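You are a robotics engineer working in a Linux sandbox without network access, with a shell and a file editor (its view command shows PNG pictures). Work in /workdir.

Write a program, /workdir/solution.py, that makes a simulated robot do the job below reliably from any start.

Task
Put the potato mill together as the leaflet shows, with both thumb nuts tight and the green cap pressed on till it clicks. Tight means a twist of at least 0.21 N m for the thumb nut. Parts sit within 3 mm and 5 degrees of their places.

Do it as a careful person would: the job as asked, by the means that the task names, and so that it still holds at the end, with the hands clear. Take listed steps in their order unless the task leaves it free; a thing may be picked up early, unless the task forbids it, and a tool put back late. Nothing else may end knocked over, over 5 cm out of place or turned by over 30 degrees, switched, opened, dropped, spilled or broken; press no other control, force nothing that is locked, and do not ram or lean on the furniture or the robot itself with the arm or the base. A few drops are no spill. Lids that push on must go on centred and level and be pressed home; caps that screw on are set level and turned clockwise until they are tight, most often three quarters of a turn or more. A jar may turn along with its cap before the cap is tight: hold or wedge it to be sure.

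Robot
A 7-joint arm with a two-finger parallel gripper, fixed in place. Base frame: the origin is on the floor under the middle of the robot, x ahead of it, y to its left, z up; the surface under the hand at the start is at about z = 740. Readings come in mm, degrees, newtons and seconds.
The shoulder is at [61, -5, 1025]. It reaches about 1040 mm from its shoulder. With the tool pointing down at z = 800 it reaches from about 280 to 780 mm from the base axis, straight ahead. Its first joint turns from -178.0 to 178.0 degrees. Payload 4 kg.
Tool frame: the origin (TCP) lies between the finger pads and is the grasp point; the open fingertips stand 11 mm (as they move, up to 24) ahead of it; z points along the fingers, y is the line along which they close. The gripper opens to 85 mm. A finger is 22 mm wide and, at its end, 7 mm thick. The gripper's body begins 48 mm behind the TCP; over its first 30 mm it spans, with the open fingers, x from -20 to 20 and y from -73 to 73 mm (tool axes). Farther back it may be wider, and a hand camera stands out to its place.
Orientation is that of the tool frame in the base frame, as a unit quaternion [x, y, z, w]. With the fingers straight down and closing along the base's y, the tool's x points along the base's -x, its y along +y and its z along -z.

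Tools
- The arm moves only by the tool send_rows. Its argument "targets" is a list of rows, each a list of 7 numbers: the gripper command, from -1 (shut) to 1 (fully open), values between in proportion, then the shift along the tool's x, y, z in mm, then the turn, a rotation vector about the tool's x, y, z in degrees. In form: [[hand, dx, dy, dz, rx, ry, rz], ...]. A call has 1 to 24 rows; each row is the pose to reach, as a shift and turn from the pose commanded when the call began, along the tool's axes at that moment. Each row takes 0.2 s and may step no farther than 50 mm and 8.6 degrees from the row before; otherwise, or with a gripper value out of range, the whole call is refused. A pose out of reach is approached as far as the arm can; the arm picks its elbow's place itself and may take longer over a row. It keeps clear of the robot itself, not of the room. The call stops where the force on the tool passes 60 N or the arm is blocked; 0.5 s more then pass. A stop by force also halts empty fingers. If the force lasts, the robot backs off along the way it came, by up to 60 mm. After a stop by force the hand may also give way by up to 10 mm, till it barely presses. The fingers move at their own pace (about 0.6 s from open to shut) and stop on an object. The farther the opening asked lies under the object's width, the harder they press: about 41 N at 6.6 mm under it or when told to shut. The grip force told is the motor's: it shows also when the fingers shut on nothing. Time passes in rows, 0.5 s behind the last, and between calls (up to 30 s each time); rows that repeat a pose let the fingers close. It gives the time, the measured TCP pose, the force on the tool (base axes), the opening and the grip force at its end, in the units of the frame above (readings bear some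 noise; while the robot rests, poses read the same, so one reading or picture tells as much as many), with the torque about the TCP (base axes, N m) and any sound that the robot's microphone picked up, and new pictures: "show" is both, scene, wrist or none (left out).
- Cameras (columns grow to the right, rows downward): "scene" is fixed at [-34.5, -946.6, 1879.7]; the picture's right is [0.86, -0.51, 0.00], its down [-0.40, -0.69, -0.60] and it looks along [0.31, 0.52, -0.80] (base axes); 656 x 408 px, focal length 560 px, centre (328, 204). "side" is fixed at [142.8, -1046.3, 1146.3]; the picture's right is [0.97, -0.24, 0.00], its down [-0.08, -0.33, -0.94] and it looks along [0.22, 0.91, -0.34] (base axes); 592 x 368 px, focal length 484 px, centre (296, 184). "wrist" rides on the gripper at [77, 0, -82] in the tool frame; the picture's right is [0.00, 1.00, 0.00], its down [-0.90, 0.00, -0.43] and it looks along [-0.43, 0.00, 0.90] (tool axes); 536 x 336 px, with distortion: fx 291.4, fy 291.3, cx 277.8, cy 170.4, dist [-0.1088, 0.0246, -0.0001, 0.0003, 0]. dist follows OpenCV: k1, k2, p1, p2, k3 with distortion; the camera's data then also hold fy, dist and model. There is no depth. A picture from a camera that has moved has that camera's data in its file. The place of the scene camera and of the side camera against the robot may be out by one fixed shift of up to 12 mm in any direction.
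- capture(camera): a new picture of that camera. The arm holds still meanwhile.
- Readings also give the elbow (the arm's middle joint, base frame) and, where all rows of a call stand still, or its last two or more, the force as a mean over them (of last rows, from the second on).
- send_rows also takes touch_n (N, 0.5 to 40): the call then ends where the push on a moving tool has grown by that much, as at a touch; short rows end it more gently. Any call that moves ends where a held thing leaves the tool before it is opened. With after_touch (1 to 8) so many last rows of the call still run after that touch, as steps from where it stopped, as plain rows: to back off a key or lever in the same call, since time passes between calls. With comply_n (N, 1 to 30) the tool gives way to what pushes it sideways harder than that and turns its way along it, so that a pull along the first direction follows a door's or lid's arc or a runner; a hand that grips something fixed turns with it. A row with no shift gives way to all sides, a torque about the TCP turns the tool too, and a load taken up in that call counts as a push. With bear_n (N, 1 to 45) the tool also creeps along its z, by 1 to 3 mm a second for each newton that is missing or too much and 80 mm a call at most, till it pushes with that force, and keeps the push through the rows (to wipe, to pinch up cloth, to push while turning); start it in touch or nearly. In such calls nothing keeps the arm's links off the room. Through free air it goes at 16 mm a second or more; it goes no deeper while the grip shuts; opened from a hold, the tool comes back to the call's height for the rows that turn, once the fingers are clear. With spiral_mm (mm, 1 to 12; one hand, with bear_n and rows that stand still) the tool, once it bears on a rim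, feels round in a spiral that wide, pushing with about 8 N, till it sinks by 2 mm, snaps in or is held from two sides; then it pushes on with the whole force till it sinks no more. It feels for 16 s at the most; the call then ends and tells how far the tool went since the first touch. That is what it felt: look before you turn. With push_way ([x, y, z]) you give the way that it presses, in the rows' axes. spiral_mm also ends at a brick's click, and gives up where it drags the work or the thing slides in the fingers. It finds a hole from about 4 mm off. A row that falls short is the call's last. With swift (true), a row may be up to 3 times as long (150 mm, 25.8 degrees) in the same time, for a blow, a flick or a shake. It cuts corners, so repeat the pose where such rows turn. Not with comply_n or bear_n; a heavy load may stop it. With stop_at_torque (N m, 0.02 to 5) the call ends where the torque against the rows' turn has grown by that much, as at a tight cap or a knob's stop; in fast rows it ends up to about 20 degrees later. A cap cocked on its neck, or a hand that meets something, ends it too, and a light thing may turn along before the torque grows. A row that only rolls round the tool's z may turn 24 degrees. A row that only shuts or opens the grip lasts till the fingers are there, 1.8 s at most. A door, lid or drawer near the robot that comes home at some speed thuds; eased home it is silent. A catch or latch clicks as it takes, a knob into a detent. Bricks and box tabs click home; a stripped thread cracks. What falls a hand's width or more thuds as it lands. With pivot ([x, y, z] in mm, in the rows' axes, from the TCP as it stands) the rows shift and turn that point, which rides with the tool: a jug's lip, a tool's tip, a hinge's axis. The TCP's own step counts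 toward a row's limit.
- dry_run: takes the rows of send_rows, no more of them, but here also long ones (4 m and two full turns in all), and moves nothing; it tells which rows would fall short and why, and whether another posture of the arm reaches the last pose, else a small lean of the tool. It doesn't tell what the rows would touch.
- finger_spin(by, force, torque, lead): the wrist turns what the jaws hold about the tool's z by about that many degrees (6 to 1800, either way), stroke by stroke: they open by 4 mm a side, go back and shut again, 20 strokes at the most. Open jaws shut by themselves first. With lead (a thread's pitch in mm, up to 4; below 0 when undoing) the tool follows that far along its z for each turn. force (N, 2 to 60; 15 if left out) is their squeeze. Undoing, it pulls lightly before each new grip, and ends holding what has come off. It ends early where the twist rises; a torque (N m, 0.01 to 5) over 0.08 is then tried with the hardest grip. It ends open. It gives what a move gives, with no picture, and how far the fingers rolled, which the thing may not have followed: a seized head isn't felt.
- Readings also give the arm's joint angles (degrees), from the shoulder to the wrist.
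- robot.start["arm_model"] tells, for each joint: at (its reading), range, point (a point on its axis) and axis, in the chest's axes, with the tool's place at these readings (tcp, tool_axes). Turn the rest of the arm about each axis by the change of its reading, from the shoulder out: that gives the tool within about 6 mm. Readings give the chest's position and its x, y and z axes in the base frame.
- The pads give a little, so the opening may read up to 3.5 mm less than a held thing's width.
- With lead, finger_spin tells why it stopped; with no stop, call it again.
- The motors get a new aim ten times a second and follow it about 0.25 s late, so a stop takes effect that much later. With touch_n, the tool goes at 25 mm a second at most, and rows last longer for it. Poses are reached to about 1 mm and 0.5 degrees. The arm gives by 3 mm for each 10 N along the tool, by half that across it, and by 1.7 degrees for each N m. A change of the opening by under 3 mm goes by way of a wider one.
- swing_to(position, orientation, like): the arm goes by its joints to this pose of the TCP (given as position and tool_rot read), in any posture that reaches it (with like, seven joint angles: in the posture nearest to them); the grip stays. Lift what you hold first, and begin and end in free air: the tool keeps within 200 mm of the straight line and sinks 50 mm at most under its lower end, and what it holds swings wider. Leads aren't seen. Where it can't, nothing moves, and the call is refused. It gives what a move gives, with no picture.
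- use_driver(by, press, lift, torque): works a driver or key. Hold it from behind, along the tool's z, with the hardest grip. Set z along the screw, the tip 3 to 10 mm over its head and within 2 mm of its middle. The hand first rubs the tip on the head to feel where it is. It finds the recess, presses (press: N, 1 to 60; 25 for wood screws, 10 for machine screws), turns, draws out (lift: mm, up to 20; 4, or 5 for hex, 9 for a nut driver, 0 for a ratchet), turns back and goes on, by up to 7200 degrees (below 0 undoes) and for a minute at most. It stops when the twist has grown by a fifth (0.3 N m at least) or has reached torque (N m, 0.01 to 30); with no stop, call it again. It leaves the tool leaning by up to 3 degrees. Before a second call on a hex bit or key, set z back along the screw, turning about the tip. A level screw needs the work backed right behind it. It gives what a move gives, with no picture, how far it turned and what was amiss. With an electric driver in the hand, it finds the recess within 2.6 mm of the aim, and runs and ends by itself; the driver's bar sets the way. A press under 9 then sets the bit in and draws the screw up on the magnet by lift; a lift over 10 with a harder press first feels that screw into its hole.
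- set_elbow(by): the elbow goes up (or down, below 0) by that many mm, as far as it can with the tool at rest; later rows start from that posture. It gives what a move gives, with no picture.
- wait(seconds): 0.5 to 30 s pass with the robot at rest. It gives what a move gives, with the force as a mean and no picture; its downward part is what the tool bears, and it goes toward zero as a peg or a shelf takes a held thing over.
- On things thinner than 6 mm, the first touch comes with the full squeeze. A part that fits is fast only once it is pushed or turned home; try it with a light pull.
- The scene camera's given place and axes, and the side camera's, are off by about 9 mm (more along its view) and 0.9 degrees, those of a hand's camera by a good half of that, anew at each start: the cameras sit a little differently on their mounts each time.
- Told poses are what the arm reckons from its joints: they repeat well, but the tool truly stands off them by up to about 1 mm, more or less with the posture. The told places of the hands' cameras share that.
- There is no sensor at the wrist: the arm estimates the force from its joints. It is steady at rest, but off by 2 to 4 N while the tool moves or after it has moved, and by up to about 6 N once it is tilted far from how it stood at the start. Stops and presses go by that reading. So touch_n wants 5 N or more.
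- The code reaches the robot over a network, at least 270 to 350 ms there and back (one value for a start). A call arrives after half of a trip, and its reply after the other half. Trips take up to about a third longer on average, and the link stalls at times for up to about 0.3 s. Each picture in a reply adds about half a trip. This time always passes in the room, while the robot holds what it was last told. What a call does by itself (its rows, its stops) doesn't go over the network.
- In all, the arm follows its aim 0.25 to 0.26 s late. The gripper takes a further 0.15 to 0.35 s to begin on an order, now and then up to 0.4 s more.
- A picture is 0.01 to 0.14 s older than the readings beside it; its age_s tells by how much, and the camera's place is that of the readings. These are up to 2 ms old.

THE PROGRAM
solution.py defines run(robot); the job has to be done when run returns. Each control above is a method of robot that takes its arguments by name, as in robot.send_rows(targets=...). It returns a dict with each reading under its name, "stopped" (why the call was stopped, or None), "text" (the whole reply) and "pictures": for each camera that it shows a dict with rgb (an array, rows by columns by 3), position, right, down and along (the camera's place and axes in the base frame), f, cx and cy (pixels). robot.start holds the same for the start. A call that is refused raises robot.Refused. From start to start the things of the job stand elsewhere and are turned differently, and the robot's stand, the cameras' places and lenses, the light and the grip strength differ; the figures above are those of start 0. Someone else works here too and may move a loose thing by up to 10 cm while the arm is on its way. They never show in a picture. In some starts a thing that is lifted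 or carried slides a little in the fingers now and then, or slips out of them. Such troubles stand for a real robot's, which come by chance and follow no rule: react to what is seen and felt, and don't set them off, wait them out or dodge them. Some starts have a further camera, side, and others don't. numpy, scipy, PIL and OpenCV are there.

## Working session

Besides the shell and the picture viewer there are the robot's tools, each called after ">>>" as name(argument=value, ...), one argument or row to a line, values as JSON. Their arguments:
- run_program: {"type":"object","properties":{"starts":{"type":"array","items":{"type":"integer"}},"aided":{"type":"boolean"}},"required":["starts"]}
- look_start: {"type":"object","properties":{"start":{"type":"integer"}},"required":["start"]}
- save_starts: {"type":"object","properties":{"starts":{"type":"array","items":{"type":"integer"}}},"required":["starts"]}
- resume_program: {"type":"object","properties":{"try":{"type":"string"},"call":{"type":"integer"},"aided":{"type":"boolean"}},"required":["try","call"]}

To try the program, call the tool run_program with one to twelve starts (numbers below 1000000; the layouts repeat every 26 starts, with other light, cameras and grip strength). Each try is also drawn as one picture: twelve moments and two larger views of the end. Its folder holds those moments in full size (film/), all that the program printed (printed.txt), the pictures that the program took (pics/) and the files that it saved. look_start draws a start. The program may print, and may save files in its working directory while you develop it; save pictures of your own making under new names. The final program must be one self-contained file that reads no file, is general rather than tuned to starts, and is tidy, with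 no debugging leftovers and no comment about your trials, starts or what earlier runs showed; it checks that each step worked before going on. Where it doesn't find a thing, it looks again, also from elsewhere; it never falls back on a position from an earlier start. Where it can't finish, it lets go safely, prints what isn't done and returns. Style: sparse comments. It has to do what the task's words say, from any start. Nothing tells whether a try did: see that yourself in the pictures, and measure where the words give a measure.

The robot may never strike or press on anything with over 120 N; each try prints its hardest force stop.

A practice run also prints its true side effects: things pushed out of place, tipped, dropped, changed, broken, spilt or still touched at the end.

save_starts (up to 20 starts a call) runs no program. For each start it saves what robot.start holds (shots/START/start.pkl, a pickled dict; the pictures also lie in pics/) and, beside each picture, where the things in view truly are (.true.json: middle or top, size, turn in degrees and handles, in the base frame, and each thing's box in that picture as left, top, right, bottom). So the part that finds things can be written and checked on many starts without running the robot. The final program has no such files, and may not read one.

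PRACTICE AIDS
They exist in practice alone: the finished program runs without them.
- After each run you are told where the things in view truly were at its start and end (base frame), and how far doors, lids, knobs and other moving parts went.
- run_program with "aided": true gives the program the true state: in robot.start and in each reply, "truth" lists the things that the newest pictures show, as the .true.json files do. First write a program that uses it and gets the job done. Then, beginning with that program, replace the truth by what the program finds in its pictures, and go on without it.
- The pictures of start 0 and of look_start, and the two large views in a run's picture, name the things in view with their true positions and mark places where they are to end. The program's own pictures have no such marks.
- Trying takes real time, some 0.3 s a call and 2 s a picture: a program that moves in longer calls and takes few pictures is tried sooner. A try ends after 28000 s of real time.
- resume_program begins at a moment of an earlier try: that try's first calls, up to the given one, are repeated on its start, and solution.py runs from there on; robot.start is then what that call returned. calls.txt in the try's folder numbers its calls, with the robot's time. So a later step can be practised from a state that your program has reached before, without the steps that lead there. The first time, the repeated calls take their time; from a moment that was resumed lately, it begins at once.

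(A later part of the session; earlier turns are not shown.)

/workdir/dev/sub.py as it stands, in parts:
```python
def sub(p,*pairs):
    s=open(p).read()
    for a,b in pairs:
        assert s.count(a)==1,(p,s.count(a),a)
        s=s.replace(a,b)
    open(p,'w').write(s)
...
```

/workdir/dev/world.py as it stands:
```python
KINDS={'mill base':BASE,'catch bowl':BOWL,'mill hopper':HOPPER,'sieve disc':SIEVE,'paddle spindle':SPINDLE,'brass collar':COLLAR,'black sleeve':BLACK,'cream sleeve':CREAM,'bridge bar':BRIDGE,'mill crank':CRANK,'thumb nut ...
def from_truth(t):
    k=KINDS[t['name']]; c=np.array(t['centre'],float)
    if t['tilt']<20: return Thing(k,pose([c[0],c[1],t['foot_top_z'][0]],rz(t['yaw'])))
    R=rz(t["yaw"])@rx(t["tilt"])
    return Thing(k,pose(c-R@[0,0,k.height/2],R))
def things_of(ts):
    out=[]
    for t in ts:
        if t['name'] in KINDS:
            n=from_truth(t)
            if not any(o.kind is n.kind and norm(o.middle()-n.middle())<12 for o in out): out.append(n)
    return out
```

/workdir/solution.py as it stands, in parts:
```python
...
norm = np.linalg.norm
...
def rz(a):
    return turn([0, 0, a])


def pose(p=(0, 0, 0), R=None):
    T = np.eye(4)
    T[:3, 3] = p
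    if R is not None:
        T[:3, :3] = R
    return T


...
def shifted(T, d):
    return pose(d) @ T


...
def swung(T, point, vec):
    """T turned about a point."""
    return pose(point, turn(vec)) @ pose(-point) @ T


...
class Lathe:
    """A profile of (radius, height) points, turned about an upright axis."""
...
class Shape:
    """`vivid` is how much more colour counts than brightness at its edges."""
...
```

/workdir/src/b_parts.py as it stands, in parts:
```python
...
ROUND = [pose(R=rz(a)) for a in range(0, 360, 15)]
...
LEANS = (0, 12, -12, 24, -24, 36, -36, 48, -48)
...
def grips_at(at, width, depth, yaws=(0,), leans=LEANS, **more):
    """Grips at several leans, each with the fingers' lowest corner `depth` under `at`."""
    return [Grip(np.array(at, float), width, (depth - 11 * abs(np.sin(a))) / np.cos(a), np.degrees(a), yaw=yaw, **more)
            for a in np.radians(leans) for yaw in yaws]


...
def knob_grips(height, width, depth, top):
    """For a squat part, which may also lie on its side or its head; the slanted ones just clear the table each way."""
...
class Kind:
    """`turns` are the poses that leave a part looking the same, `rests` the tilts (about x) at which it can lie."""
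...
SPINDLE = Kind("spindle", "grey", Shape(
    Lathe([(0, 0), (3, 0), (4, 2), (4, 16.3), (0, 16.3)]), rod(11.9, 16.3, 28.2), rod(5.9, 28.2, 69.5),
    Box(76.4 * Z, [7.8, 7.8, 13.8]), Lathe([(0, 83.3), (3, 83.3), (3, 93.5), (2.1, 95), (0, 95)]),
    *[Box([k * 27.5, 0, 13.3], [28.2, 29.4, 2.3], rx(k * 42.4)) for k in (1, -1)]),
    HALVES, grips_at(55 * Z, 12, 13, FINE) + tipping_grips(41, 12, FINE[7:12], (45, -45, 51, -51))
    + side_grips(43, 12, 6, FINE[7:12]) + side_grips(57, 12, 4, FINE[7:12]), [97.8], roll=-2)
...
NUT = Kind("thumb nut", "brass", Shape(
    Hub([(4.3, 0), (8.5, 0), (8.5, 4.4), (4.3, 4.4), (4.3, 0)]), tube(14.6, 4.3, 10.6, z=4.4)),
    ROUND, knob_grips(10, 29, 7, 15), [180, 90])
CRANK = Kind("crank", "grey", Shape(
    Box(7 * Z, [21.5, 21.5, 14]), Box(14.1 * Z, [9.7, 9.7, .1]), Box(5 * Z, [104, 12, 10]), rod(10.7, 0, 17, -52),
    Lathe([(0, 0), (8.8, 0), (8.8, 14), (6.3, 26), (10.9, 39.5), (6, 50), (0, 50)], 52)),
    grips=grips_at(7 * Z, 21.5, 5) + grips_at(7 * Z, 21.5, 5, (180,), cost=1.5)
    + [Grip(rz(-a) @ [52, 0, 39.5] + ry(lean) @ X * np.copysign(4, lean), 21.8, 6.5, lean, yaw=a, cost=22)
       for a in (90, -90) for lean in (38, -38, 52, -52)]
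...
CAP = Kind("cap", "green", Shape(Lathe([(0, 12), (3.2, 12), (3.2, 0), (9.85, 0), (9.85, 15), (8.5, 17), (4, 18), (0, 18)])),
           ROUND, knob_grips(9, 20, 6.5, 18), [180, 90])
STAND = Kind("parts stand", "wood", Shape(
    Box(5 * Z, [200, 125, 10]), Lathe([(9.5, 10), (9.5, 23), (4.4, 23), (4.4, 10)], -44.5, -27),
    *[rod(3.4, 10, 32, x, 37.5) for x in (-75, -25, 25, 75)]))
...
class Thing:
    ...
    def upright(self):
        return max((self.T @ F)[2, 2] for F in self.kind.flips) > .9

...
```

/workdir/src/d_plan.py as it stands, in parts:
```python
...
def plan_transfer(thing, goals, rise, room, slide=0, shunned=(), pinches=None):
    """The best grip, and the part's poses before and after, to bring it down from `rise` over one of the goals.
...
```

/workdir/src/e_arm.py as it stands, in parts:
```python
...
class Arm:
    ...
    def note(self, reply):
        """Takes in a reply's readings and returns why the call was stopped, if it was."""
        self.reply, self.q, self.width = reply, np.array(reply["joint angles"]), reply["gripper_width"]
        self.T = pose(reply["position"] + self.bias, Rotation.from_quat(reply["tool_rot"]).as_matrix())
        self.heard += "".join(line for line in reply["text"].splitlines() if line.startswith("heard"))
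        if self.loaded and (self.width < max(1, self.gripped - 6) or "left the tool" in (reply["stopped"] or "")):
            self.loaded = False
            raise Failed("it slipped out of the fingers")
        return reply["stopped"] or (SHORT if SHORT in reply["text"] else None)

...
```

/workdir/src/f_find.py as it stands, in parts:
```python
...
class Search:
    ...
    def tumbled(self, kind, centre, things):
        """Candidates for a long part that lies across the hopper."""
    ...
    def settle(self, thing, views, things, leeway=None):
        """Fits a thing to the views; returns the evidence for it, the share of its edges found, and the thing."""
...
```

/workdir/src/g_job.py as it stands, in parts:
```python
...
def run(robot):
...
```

```bash
cd /workdir; sed -n 340,680p src/g_job.py
```

```text
            fits += [self.refit(mate, views, leeway, (2.5, 1.5, 1.2), T) for _, T in ranked[:3]]
        return max(fits, key=lambda f: share(f[1]))

    def aim(self, step, goal, views):
        """Takes a picture of the held part over its place; returns the goal, made exact."""
        views.append(self.arm.look())
        if self.check_grip(views[-1]) <= .3:
            raise Failed("it does not show in the fingers")
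        mate, thing = self.one(step.mate), self.plan.thing
        views[-1].blockers.append((thing.shape, thing.T))
        T, counts = self.locate(mate, views)
        log('mate', counts, (T - mate.T)[:3, 3], turn_of(T[:3, :3] @ mate.T[:3, :3].T), error(self, Thing(mate.kind, T)))  # DEV
        if counts[0] > 60 and share(counts) < .45:
            raise Failed("its place is not where it was")
        if counts[0] > 25 and step.mate is BASE:
            self.move_mill(T)
        elif counts[0] > 25:
            mate.T = T
        goal = min(self.goals(step), key=lambda G: norm(G - goal))
        release = shifted(goal @ inv(self.held), self.plan.release * Z)
        if posture(release) is None or self.room(thing).gap(release, self.arm.width) < -1:
            raise Failed("it has slid too far in the fingers")
        return goal

    def lower(self, T, rise, end):
        """Feels the part on from `rise` to `end` over the tool pose T."""
        self.arm.move(shifted(T, (rise + 4) * Z), 4)
        stages = [(rise - 7, 1.6, 10), (end + 6, 5, 18), (end, 2, 12)] if rise > end + 10 else [(end, 1.4, 9)]
        for height, step, touch in stages:
            if self.arm.T[2, 3] - T[2, 3] > height + 1 and self.arm.move(shifted(T, height * Z), step, touch_n=touch):
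                break

    def put(self, step):
        arm, goal, views = self.arm, self.plan.goal, []
        rise, hover = self.entry(step), self.hover(step)
        over = shifted(goal @ inv(self.held), hover * Z)
        ahead = unit(over[:3, 0] * [1, 1, 0])
        asides = [-22 * ahead] if step.kind.shape.radius < 40 else [30 * over[:3, 1]] * (step.kind is CRANK)
        self.carry(next((P for P in (shifted(over, d) for d in asides) if posture(P) is not None), over))
        goal = self.aim(step, goal, views)
        if rise + 30 < hover or step.kind is CRANK:
            arm.go(shifted(goal @ inv(self.held), hover * Z), 12)
        end, slack = max(self.plan.release, step.proud), {CAP: 1.8, NUT: 2.7}.get(step.kind, np.clip(rise / 2.5, 3.2, 4.5))
        one_hole = step.kind not in (HOPPER, BRIDGE) and not self.plan.release
        for nudge, feel in ((0, False), (0, True), (1.3, True), (-1.3, True)):
            arm.go(shifted(goal @ inv(self.held), (rise + 12) * Z), 12)
            goal = self.aim(step, goal, views)
            tried = nudged(goal, np.r_[nudge * ahead, 0, 0, 2 * nudge * (step.kind is CRANK)])
            tried = shifted(tried, astray(step))  # DEV
            T = tried @ inv(self.held)
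            self.lower(T, rise, end)
            log('down left', arm.T[2, 3] - T[2, 3] - end, 'rise', rise, (arm.T - T)[:2, 3], arm.reply['force'])  # DEV
            if feel and one_hole and arm.T[2, 3] - T[2, 3] > end + slack:
                self.press(9, spiral_mm=4)
                log('felt', arm.T[2, 3] - T[2, 3] - end, (arm.T - T)[:2, 3], arm.reply['force'])  # DEV
            if arm.T[2, 3] - T[2, 3] < end + slack:
                break
            arm.move(shifted(arm.T, (goal[2, 3] + rise + 12 - (arm.T @ self.held)[2, 3]) * Z), 6)
        else:
            arm.move(shifted(arm.T, (hover - rise - 12) * Z), 12)
            raise Failed("it does not go on")
        thing = self.plan.thing
        thing.T = shifted(goal, np.r_[(arm.T - T)[:2, 3] / 2, step.proud])
        self.let_go()
        if step.kind is CAP:
            self.click(thing)
        elif not self.shows_seated(thing):
            raise Failed("it does not show in its place")
        thing.placed, step.thing = True, thing

    @staticmethod
    def play(thing, rise=0):
        """The leeway of a part in its seat."""
        tilt = 2 * (thing.kind is CRANK)
        return [1, 1, rise, tilt, tilt, 2 * (thing.kind.turns is not ROUND)]

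    def shows_seated(self, thing):
        T, counts = self.refit(thing, [self.arm.look()], self.play(thing), (4.5, 3, 2, 1.2))
        log('placed', share(counts), (T - thing.T)[:3, 3], error(self, Thing(thing.kind, T)))  # DEV
        if share(counts) < .5 or norm((T - thing.T)[:3, 3]) > 3.5:
            return False
        if thing.kind in (SIEVE, SPINDLE):
            thing.T = T
        return True

    def recover(self, step, baffled):
        """After trouble: puts back what is held, and finds out where the part and the mill are now.

        `step` is given if the part was on its way to its seat, where it may have ended up after all.
        """
        arm, thing = self.arm, self.plan.thing
        spot = thing.middle() if self.held is None else arm.T[:3, 3]
        if arm.loaded:
            try:
                self.lay(self.plan.start)
                self.review(spot, CLOSE, 260)
                return
            except Failed:
                if arm.loaded:
                    raise
                spot = arm.T[:3, 3]
        off = np.full(3, np.inf) if step is None or self.held is None else (arm.T @ self.held - self.plan.goal)[:3, 3]
        if norm(off[:2]) < 15:
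            arm.set_fingers(self.plan.grip.open)
            arm.move(shifted(arm.T, max(0, self.hover(step) - off[2]) * Z), 8)
        self.things = [t for t in self.things if t is not thing]
        search = self.review(spot, CLOSE, 260)
        near = norm(off[:2])
        if near < 80 and self.find_on_mill(step, thing, search, .6 if near < 6 else .74):
            return
        self.seek(thing.kind, None if baffled else search)
        if near < 80 and thing.kind in self.missing():
            self.find_on_mill(step, thing, search, .6)
        self.check_mill(search)

    def check_mill(self, search):
        """Takes the last step back if a falling part has knocked that step's part out of its seat."""
        done = [s for s in self.steps if s.done]
        if done and done[-1].kind in (BOWL, SIEVE, SPINDLE):
            step, others = done[-1], [t for t in self.things if t is not done[-1].thing]
            views = search.best_views(step.thing.middle() + 10 * Z, [t for t in others if not t.placed])
            evidence, support, _ = search.settle(Thing(step.kind, step.thing.T), views, others) if views else (0, 1, None)
            if evidence < -15 and support < .3:
                log('knocked out', step.kind.name, evidence, support)  # DEV
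                self.things, step.thing, step.done = others, None, False

    def find_on_mill(self, step, thing, search, least):
        """Looks for a part in its seat, where that share of its edges has to show, then on the way down to it."""
        goal = min(self.goals(step), key=lambda G: norm(G - self.plan.goal))
        thing.T = seat = shifted(goal, step.proud * Z)
        views = [v for v in search.views if v.inside(v.pixels(thing.middle()))]
        if not views:
            return False
        thing.T = self.refit(thing, views, self.play(thing, 1), (2.5, 1.5, 1.2))[0]
        log('seated?', (thing.T - seat)[:3, 3], share(search.judge(thing, views, self.things)))  # DEV
        if share(search.judge(thing, views, self.things)) > least and norm((thing.T - seat)[:3, 3]) < 3:
            thing.placed, step.thing = True, thing
        else:
            evidence, support, thing = search.perched(step.kind, goal, self.entry(step), self.things)
            log('perched?', evidence, support, thing and error(self, thing))  # DEV
            if evidence < 10 or support < .72 - min(.07, evidence / 1000):
                return False
        self.things.append(thing)
        return True

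    def mount(self, step):
        shunned, doubted = [], False
        for _ in range(12):
            for earlier in self.steps[:self.steps.index(step)]:
                if not earlier.done:
                    self.perform(earlier)
            if not self.loose(step.kind):
                self.seek(step.kind)
            if not self.loose(step.kind):
                raise Failed("it was not found")
            freeing = self.plan_freeing(step.kind, shunned)
            moves = [freeing] if freeing else self.choose(step, shunned)
            if not moves and doubted:
                self.rescue(step.kind, shunned)
                doubted = False
                continue
            if not moves:
                shunned, doubted = [], True
                for thing in self.loose(step.kind):
                    self.inspect(thing)
                continue
            log('plan', [(m.thing.kind.name, round(m.grip.lean), round(m.cost)) for m in moves], moves[0].release)  # DEV
            self.attempt(moves[0], shunned, step if len(moves) == 1 and not freeing else None)
            if step.thing:
                return
        raise Failed("it would not go into its place")

    def rescue(self, kind, shunned):
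        for thing in self.loose(kind):
            room = self.room(thing)
            plan = plan_rescue(thing, room.free_spots(kind, self.surface), room, shunned)
            if plan:
                log('rescue', kind.name, plan.cost, plan.grip.width, angle((plan.start @ plan.grip.T)[:3, 2], -Z))  # DEV
                return self.attempt(plan, shunned)
        raise Failed("no grip was found for it")

    def attempt(self, plan, shunned, step=None):
        """Carries out a move, to the step's seat if one is given and else to the table."""
        self.plan, self.held = plan, None
        try:
            self.pick()
            if step:
                self.put(step)
            else:
                self.lay(plan.goal)
            if isinstance(plan.grip, Pinch):
                self.inspect(plan.thing)
        except Failed as why:
            print(f"{plan.thing.kind.name}: {why}")
            log('TROUBLE', why)  # DEV
            if self.held is None or self.arm.loaded and plan.grip in self.tried:
                shunned.append(plan.start @ plan.grip.T)
            self.tried.append(plan.grip)
            self.recover(step, self.held is None and len(shunned) > 2)

    def clear_site(self):
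        for step in self.steps[2:]:
            for _ in range(3):
                plan = self.plan_clearing(step)
                if plan is None:
                    break
                log('clearing', step.kind.name, plan.cost, plan.goal[:3, 3])  # DEV
                self.attempt(plan, [])

    def press(self, force, **options):
        self.arm.send([self.arm.T] * 8, bear_n=force, push_way=(-self.arm.T[2, :3]).tolist(), **options)

    def clicked(self):
        return max(map(self.arm.heard.rfind, ("snap", "click"))) > self.arm.heard.rfind("pop")

    def click(self, cap):
        """Presses the cap with the shut fingertips unless it has clicked already."""
        arm = self.arm
        for force in (20, 30, 44):
            if self.clicked():
                return
            tips = [cap.T @ S @ Grip(CAP.height * Z, 0, 0, lean).T for S in ROUND for lean in LEANS[:3]]
            T = min(tips, key=lambda T: strain(T) + 10 * (1 + T[2, 2]) ** .5)
            arm.set_fingers(0)
            arm.travel(shifted(T, 25 * Z), self.room())
            if arm.move(shifted(T, -13 * Z), 2.5, touch_n=8):
                self.press(force)
            arm.move(shifted(arm.T, 60 * Z), 10)
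        if not self.clicked():
            raise Failed("it did not click")

    def rewind(self, grip, path, origin):
        """Opens the fingers and takes them back along the path from `origin`, the pose last commanded."""
        arm, rows = self.arm, finely(path)
        arm.set_fingers(grip.open)
        arm.send(rows[np.argmin([norm((T - origin)[:3, :3]) for T in rows]):0:-2] + rows[:1], origin)
        if norm((arm.T - path[0])[:3, 3]) > 2.5:
            arm.move(path[0], 3)

    def wind(self, grip, path, degrees):
        """Runs a nut down by strokes along the path, in a soft grip that slips once it is home."""
        for _ in range(int(degrees / norm(turn_of(path[0][:3, :3].T @ path[-1][:3, :3]))) + 1):
            if self.arm.send(path + path[::-1], path[0], [grip.width - 3] * len(path) + [grip.open] * len(path)):
                self.rewind(grip, path, self.arm.T)

    def wrench(self, grip, path, torque):
        """One slow stroke in the hardest grip; returns whether the nut took that torque."""
        self.arm.set_fingers(0)
        if self.arm.width < grip.least:
            raise Failed("the grip missed it")
        rows = finely(path)[1:23]
        stopped = self.arm.send(rows, path[0], stop_at_torque=torque)
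        log('wrench', torque, (stopped or '')[:30], self.arm.reply['wrist_torque'][2], self.arm.reply['gripper_force'])  # DEV
        self.rewind(grip, path, self.arm.T if stopped else rows[-1])
        return "torque" in (stopped or "")

    def snug(self, grip, path):
        """Tightens a nut that is home. A weak grip slips before FIRM, yet each of its strokes gains a little."""
        taken = 0
        for _ in range(16):
            taken += self.wrench(grip, path, FIRM)
            if taken == 6:
                return True
        return sum(self.wrench(grip, path, TIGHT) for _ in range(4)) >= 2

    def drive(self, grip, path, degrees):
        """Comes down on a nut, runs it home and tightens it; returns whether it took the torque."""
        arm, middle = self.arm, 0 if grip.lean else max(0, len(path) - 6) // 2
        if arm.move(shifted(path[0], 5 * Z), 5, touch_n=10):
            return False
        arm.move(path[0], 2, touch_n=10)
        self.wind(grip, path, degrees)
        arm.send(path[:middle + 1], path[0])
        return self.snug(grip, path[middle:])

    def tighten(self, step):
        arm, nut = self.arm, step.thing
        for degrees in (RUN_DOWN, 700, RUN_DOWN, 700):
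            nut.T = self.goals(step)[0]
            grip, path = plan_stroke(nut, self.room(nut))
            log('stroke', grip.lean, len(path), posture(path[0]), posture(path[-1]))  # DEV
            arm.set_fingers(grip.open)
            arm.travel(backed(path[0], 45), self.room())
            try:
                tight = self.drive(grip, path, degrees)
            except Failed as why:
                print(f"{NUT.name}: {why}")
                log('TROUBLE', why)  # DEV
                tight = False
                arm.set_fingers(grip.open)
            arm.move(backed(arm.T, 60), 12)
            if self.shows_seated(nut) and tight:
                return
            self.review(self.one(BASE).middle(), CLOSE, 260)
        raise Failed("it is not tight on the bridge")

    def perform(self, step):
        log('=====', step.kind.name, self.arm.robot.n, dump(self))  # DEV
        self.arm.heard = ""
        self.mount(step)
        if step.kind is NUT:
            self.tighten(step)
        if step.kind is CAP:
            self.click(step.thing)
        step.done = True

    def withdraw(self):
        """Sets down what is still held, and takes the hand up and away."""
        arm = self.arm
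        if arm.loaded:
            try:
                self.lay(self.plan.start)
            except Failed:
                if arm.loaded:
                    arm.move(shifted(arm.T, (TABLE - arm.T[2, 3]) * Z), 5, touch_n=8)
                    self.let_go()
        elif arm.width > arm.asked + 1:
            arm.set_fingers(arm.width + 10)
        arm.move(shifted(arm.T, max(0, TABLE + 310 - arm.T[2, 3]) * Z), 20)


def run(robot):
    job = Job(robot)
    try:
        job.survey()
        job.clear_site()
        for step in job.steps:
            job.perform(step)
        print("The mill is put together: both nuts are tight and the cap has clicked.")
    except Exception as why:
        left = [step.kind.name for step in job.steps if not step.done]
        print(f"Stopped at the {left[0]}: {why}. Not done: {', '.join(left)}.")
    try:
        job.withdraw()
    except Failed as why:
        print(f"The hand could not be taken clear: {why}")
```

```bash
cd /workdir; cat > final.sh <<'EOF'
#!/bin/bash
# final.sh -> solution.py without the development lines
cd /workdir; cat src/*.py | grep -v '# DEV$' > solution.py; python -m py_compile solution.py && wc -l solution.py
grep -nE '\b(log|error|astray|dump)\(|DEV|np\.save|open\(' solution.py
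awk 'length>125{print FILENAME":"FNR": "length}' solution.py
EOF
chmod +x final.sh; ./final.sh; python -m pyflakes solution.py 2>&1 | head; grep -n "\.lean" solution.py; cp -r src src_029
```

```text
1949 solution.py
957:            raise error(f"the arm was stopped: {stopped}")
1106:        logs = {v: np.log(blurred(v.rgb, .6) + 4) @ np.float32([[0, 1, 0], [1, -1, 1], [0, 0, -1]]) for v in views}
solution.py:335: 126
solution.py:1188: 128
solution.py:1275: 127
python3.13: No module named pyflakes
288:        self.lean, self.cost = lean, cost + abs(wrap(lean, 180)) / 12
898:        stride = 1 if grip.lean else 2
902:                options.append((len(run) - abs(grip.lean) / 4 - costs[run].mean(), grip, [ring[i] for i in run[::stride]]))
1884:        arm, middle = self.arm, 0 if grip.lean else max(0, len(path) - 6) // 2
```

```bash
cd /workdir; python - <<'EOF'
import ast,re,collections
src=open('solution.py').read()
t=ast.parse(src)
names=collections.Counter(re.findall(r'[A-Za-z_]\w*',src))
for n in ast.walk(t):
    if isinstance(n,(ast.FunctionDef,ast.ClassDef)) and names[n.name]<2: print('unused def',n.name)
for n,c in names.items():
    if c==1 and n.isupper(): print('once',n)
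for f in ast.walk(t):
    if isinstance(f,ast.FunctionDef):
        st={x.id for x in ast.walk(f) if isinstance(x,ast.Name) and isinstance(x.ctx,ast.Store)}
        ld={x.id for x in ast.walk(f) if isinstance(x,ast.Name) and isinstance(x.ctx,ast.Load)}
        args={a.arg for a in f.args.args}
        u=(st|args)-ld-{'_','self'}
        if u: print(f.name,u)
# undefined globals
import builtins
defs=set(dir(builtins))
for n in ast.walk(t):
    if isinstance(n,(ast.FunctionDef,ast.ClassDef)): defs.add(n.name)
    if isinstance(n,ast.Name) and isinstance(n.ctx,ast.Store): defs.add(n.id)
    if isinstance(n,ast.arg): defs.add(n.arg)
    if isinstance(n,ast.alias): defs.add(n.asname or n.name)
    if isinstance(n,ast.ExceptHandler) and n.name: defs.add(n.name)
print({n.id for n in ast.walk(t) if isinstance(n,ast.Name)}-defs)
attrs_st={n.attr for n in ast.walk(t) if isinstance(n,ast.Attribute) and isinstance(n.ctx,ast.Store)}
attrs_ld={n.attr for n in ast.walk(t) if isinstance(n,ast.Attribute) and isinstance(n.ctx,ast.Load)}
print(attrs_st-attrs_ld)
EOF
sed -n '335p;1188p;1275p' solution.py; awk 'length>120' solution.py | wc -l
```

```text
once INTER_LINEAR
once BORDER_REPLICATE
once N
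set()
{'reply'}
    grips = grips_at(height * Z, width, depth, leans=LEANS[:5]) + grips_at(height * Z, width, depth, leans=LEANS[5:7], cost=9)
                poses = [T @ pose(R=rz(a * fine / 2.5 + flip)) for a in range(-6, 7) for flip in (0, 180)[:1 + (kind is STAND)]]
                found += [f for kind in {SPINDLE, CRANK} & set(wanted) for p in hoppers for f in self.tumbled(kind, p, things)]
12
```

```bash
cd /workdir; awk 'length>120{print FNR": "$0}' solution.py; cat dev/sub.py; grep -n "reply" dev/hook.py dev/run_dev.py dev/world.py | head
```

```text
335:     grips = grips_at(height * Z, width, depth, leans=LEANS[:5]) + grips_at(height * Z, width, depth, leans=LEANS[5:7], cost=9)
423: CAP = Kind("cap", "green", Shape(Lathe([(0, 12), (3.2, 12), (3.2, 0), (9.85, 0), (9.85, 15), (8.5, 17), (4, 18), (0, 18)])),
881:         plan = plan_transfer(thing, [swung(down, spot, a * Z) for a in range(0, 360, 20)], 35, room, 0, shunned, pinches)
902:                 options.append((len(run) - abs(grip.lean) / 4 - costs[run].mean(), grip, [ring[i] for i in run[::stride]]))
1188:                 poses = [T @ pose(R=rz(a * fine / 2.5 + flip)) for a in range(-6, 7) for flip in (0, 180)[:1 + (kind is STAND)]]
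1201:             turns = [v for v in itertools.product(range(-3, 4), range(-3, 4), [0] if kind.turns is ROUND else [-1, 0, 1])
1209:             found += [self.settle(Thing(kind, shifted(over, h * over[:3, 2])), views, things, leeway) for h in (-3, 0, 3)]
1242:         favour = 1.12 if thing.kind is NUT and thing.T[2, 2] < -.9 else 1  # On its head it shows an upright nut's edges too.
1275:                 found += [f for kind in {SPINDLE, CRANK} & set(wanted) for p in hoppers for f in self.tumbled(kind, p, things)]
1485:         best = (plan.cost + 25 * (thing.kind in (SPINDLE, CRANK) and not thing.upright()), [plan]) if plan else (np.inf, [])
1671:         end, slack = max(self.plan.release, step.proud), {CAP: 1.8, NUT: 2.7}.get(step.kind, np.clip(rise / 2.5, 3.2, 4.5))
1746:             evidence, support, _ = search.settle(Thing(step.kind, step.thing.T), views, others) if views else (0, 1, None)
def sub(p,*pairs):
    s=open(p).read()
    for a,b in pairs:
        assert s.count(a)==1,(p,s.count(a),a)
        s=s.replace(a,b)
    open(p,'w').write(s)
def swap(p,start,end,new):
    s=open(p).read(); a=s.index(start); b=s.index(end,a) if end else len(s); open(p,'w').write(s[:a]+new+s[b:])
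dev/run_dev.py:8:    pickle.dump(dict(things=[(t.kind.name,t.T,t.placed) for t in job.things],steps=[job.things.index(s.thing) for s in job.steps if s.thing],outline=job.outline,surface=job.surface,mount=a.mount,bias=a.bias,hand=a.asked,t=a.reply['time_s'],p=a.reply['position']),open(f'state{a.robot.n:04d}.pkl','wb'))
dev/run_dev.py:9:    return round(a.reply['time_s'])
dev/run_dev.py:13:    s,f=min((s for s in S if 'steps' in s[0]),key=lambda s:abs(s[0]['t']-a.reply['time_s'])+norm(np.array(s[0]['p'])-a.reply['position']))
dev/run_dev.py:19:    a.mount,a.bias,a.asked=s['mount'],s['bias'],s['hand']; a.note(a.reply); np.save('mount.npy',a.mount)
dev/run_dev.py:49:    log('real',time.time()-robot.t0,'cpu',time.process_time(),'sim',job.arm.reply['time_s'])
```

```bash
cd /workdir; python - <<'EOF'
import sys; sys.path.insert(0,'dev')
from sub import sub
sub('src/b_parts.py',
("""    grips = grips_at(height * Z, width, depth, leans=LEANS[:5]) + grips_at(height * Z, width, depth, leans=LEANS[5:7], cost=9)
""","""    grips = grips_at(height * Z, width, depth, leans=LEANS[:5])
    grips += grips_at(height * Z, width, depth, leans=LEANS[5:7], cost=9)
"""),
("""CAP = Kind("cap", "green", Shape(Lathe([(0, 12), (3.2, 12), (3.2, 0), (9.85, 0), (9.85, 15), (8.5, 17), (4, 18), (0, 18)])),
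           ROUND, knob_grips(9, 20, 6.5, 18), [180, 90])
""","""CAP = Kind("cap", "green", Shape(
    Lathe([(0, 12), (3.2, 12), (3.2, 0), (9.85, 0), (9.85, 15), (8.5, 17), (4, 18), (0, 18)])),
    ROUND, knob_grips(9, 20, 6.5, 18), [180, 90])
"""))
sub('src/d_plan.py',
("""        plan = plan_transfer(thing, [swung(down, spot, a * Z) for a in range(0, 360, 20)], 35, room, 0, shunned, pinches)
""","""        goals = [swung(down, spot, a * Z) for a in range(0, 360, 20)]
        plan = plan_transfer(thing, goals, 35, room, 0, shunned, pinches)
"""),
("""                options.append((len(run) - abs(grip.lean) / 4 - costs[run].mean(), grip, [ring[i] for i in run[::stride]]))
""","""                worth = len(run) - abs(grip.lean) / 4 - costs[run].mean()
                options.append((worth, grip, [ring[i] for i in run[::stride]]))
"""))
sub('src/e_arm.py',
("""        self.reply, self.q, self.width = reply, np.array(reply["joint angles"]), reply["gripper_width"]
""","""        self.q, self.width = np.array(reply["joint angles"]), reply["gripper_width"]
        self.reply = reply  # DEV
"""))
sub('src/f_find.py',
("""                poses = [T @ pose(R=rz(a * fine / 2.5 + flip)) for a in range(-6, 7) for flip in (0, 180)[:1 + (kind is STAND)]]
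""","""                flips = (0, 180) if kind is STAND else (0,)
                poses = [T @ pose(R=rz(a * fine / 2.5 + flip)) for a in range(-6, 7) for flip in flips]
"""),
("""            turns = [v for v in itertools.product(range(-3, 4), range(-3, 4), [0] if kind.turns is ROUND else [-1, 0, 1])
                     if norm(v[:2]) < most]
""","""            spins = [0] if kind.turns is ROUND else [-1, 0, 1]
            turns = [v for v in itertools.product(range(-3, 4), range(-3, 4), spins) if norm(v[:2]) < most]
"""),
("""            found += [self.settle(Thing(kind, shifted(over, h * over[:3, 2])), views, things, leeway) for h in (-3, 0, 3)]
""","""            found += [self.settle(Thing(kind, over @ pose(h * Z)), views, things, leeway) for h in (-3, 0, 3)]
"""),
("""        favour = 1.12 if thing.kind is NUT and thing.T[2, 2] < -.9 else 1  # On its head it shows an upright nut's edges too.
""","""        # A nut on its head shows an upright one's edges too.
        favour = 1.12 if thing.kind is NUT and thing.T[2, 2] < -.9 else 1
"""),
("""                found += [f for kind in {SPINDLE, CRANK} & set(wanted) for p in hoppers for f in self.tumbled(kind, p, things)]
""","""                found += [f for kind in wanted if kind in (SPINDLE, CRANK)
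                          for p in hoppers for f in self.tumbled(kind, p, things)]
"""))
sub('src/g_job.py',
("""        best = (plan.cost + 25 * (thing.kind in (SPINDLE, CRANK) and not thing.upright()), [plan]) if plan else (np.inf, [])
""","""        awkward = thing.kind in (SPINDLE, CRANK) and not thing.upright()
        best = (plan.cost + 25 * awkward, [plan]) if plan else (np.inf, [])
"""),
("""        end, slack = max(self.plan.release, step.proud), {CAP: 1.8, NUT: 2.7}.get(step.kind, np.clip(rise / 2.5, 3.2, 4.5))
""","""        end = max(self.plan.release, step.proud)
        slack = {CAP: 1.8, NUT: 2.7}.get(step.kind, np.clip(rise / 2.5, 3.2, 4.5))
"""),
("""            evidence, support, _ = search.settle(Thing(step.kind, step.thing.T), views, others) if views else (0, 1, None)
""","""            if not views:
                return
            evidence, support, _ = search.settle(Thing(step.kind, step.thing.T), views, others)
"""))
EOF
./final.sh; rm -rf src_029; cp -r src src_029; awk 'length>120' solution.py | wc -l; python -c "
import runpy; m=runpy.run_path('solution.py'); print(m['run'])"
```

```text
1960 solution.py
961:            raise error(f"the arm was stopped: {stopped}")
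1110:        logs = {v: np.log(blurred(v.rgb, .6) + 4) @ np.float32([[0, 1, 0], [1, -1, 1], [0, 0, -1]]) for v in views}
0
<function run at 0x7f9a97e6b560>
```

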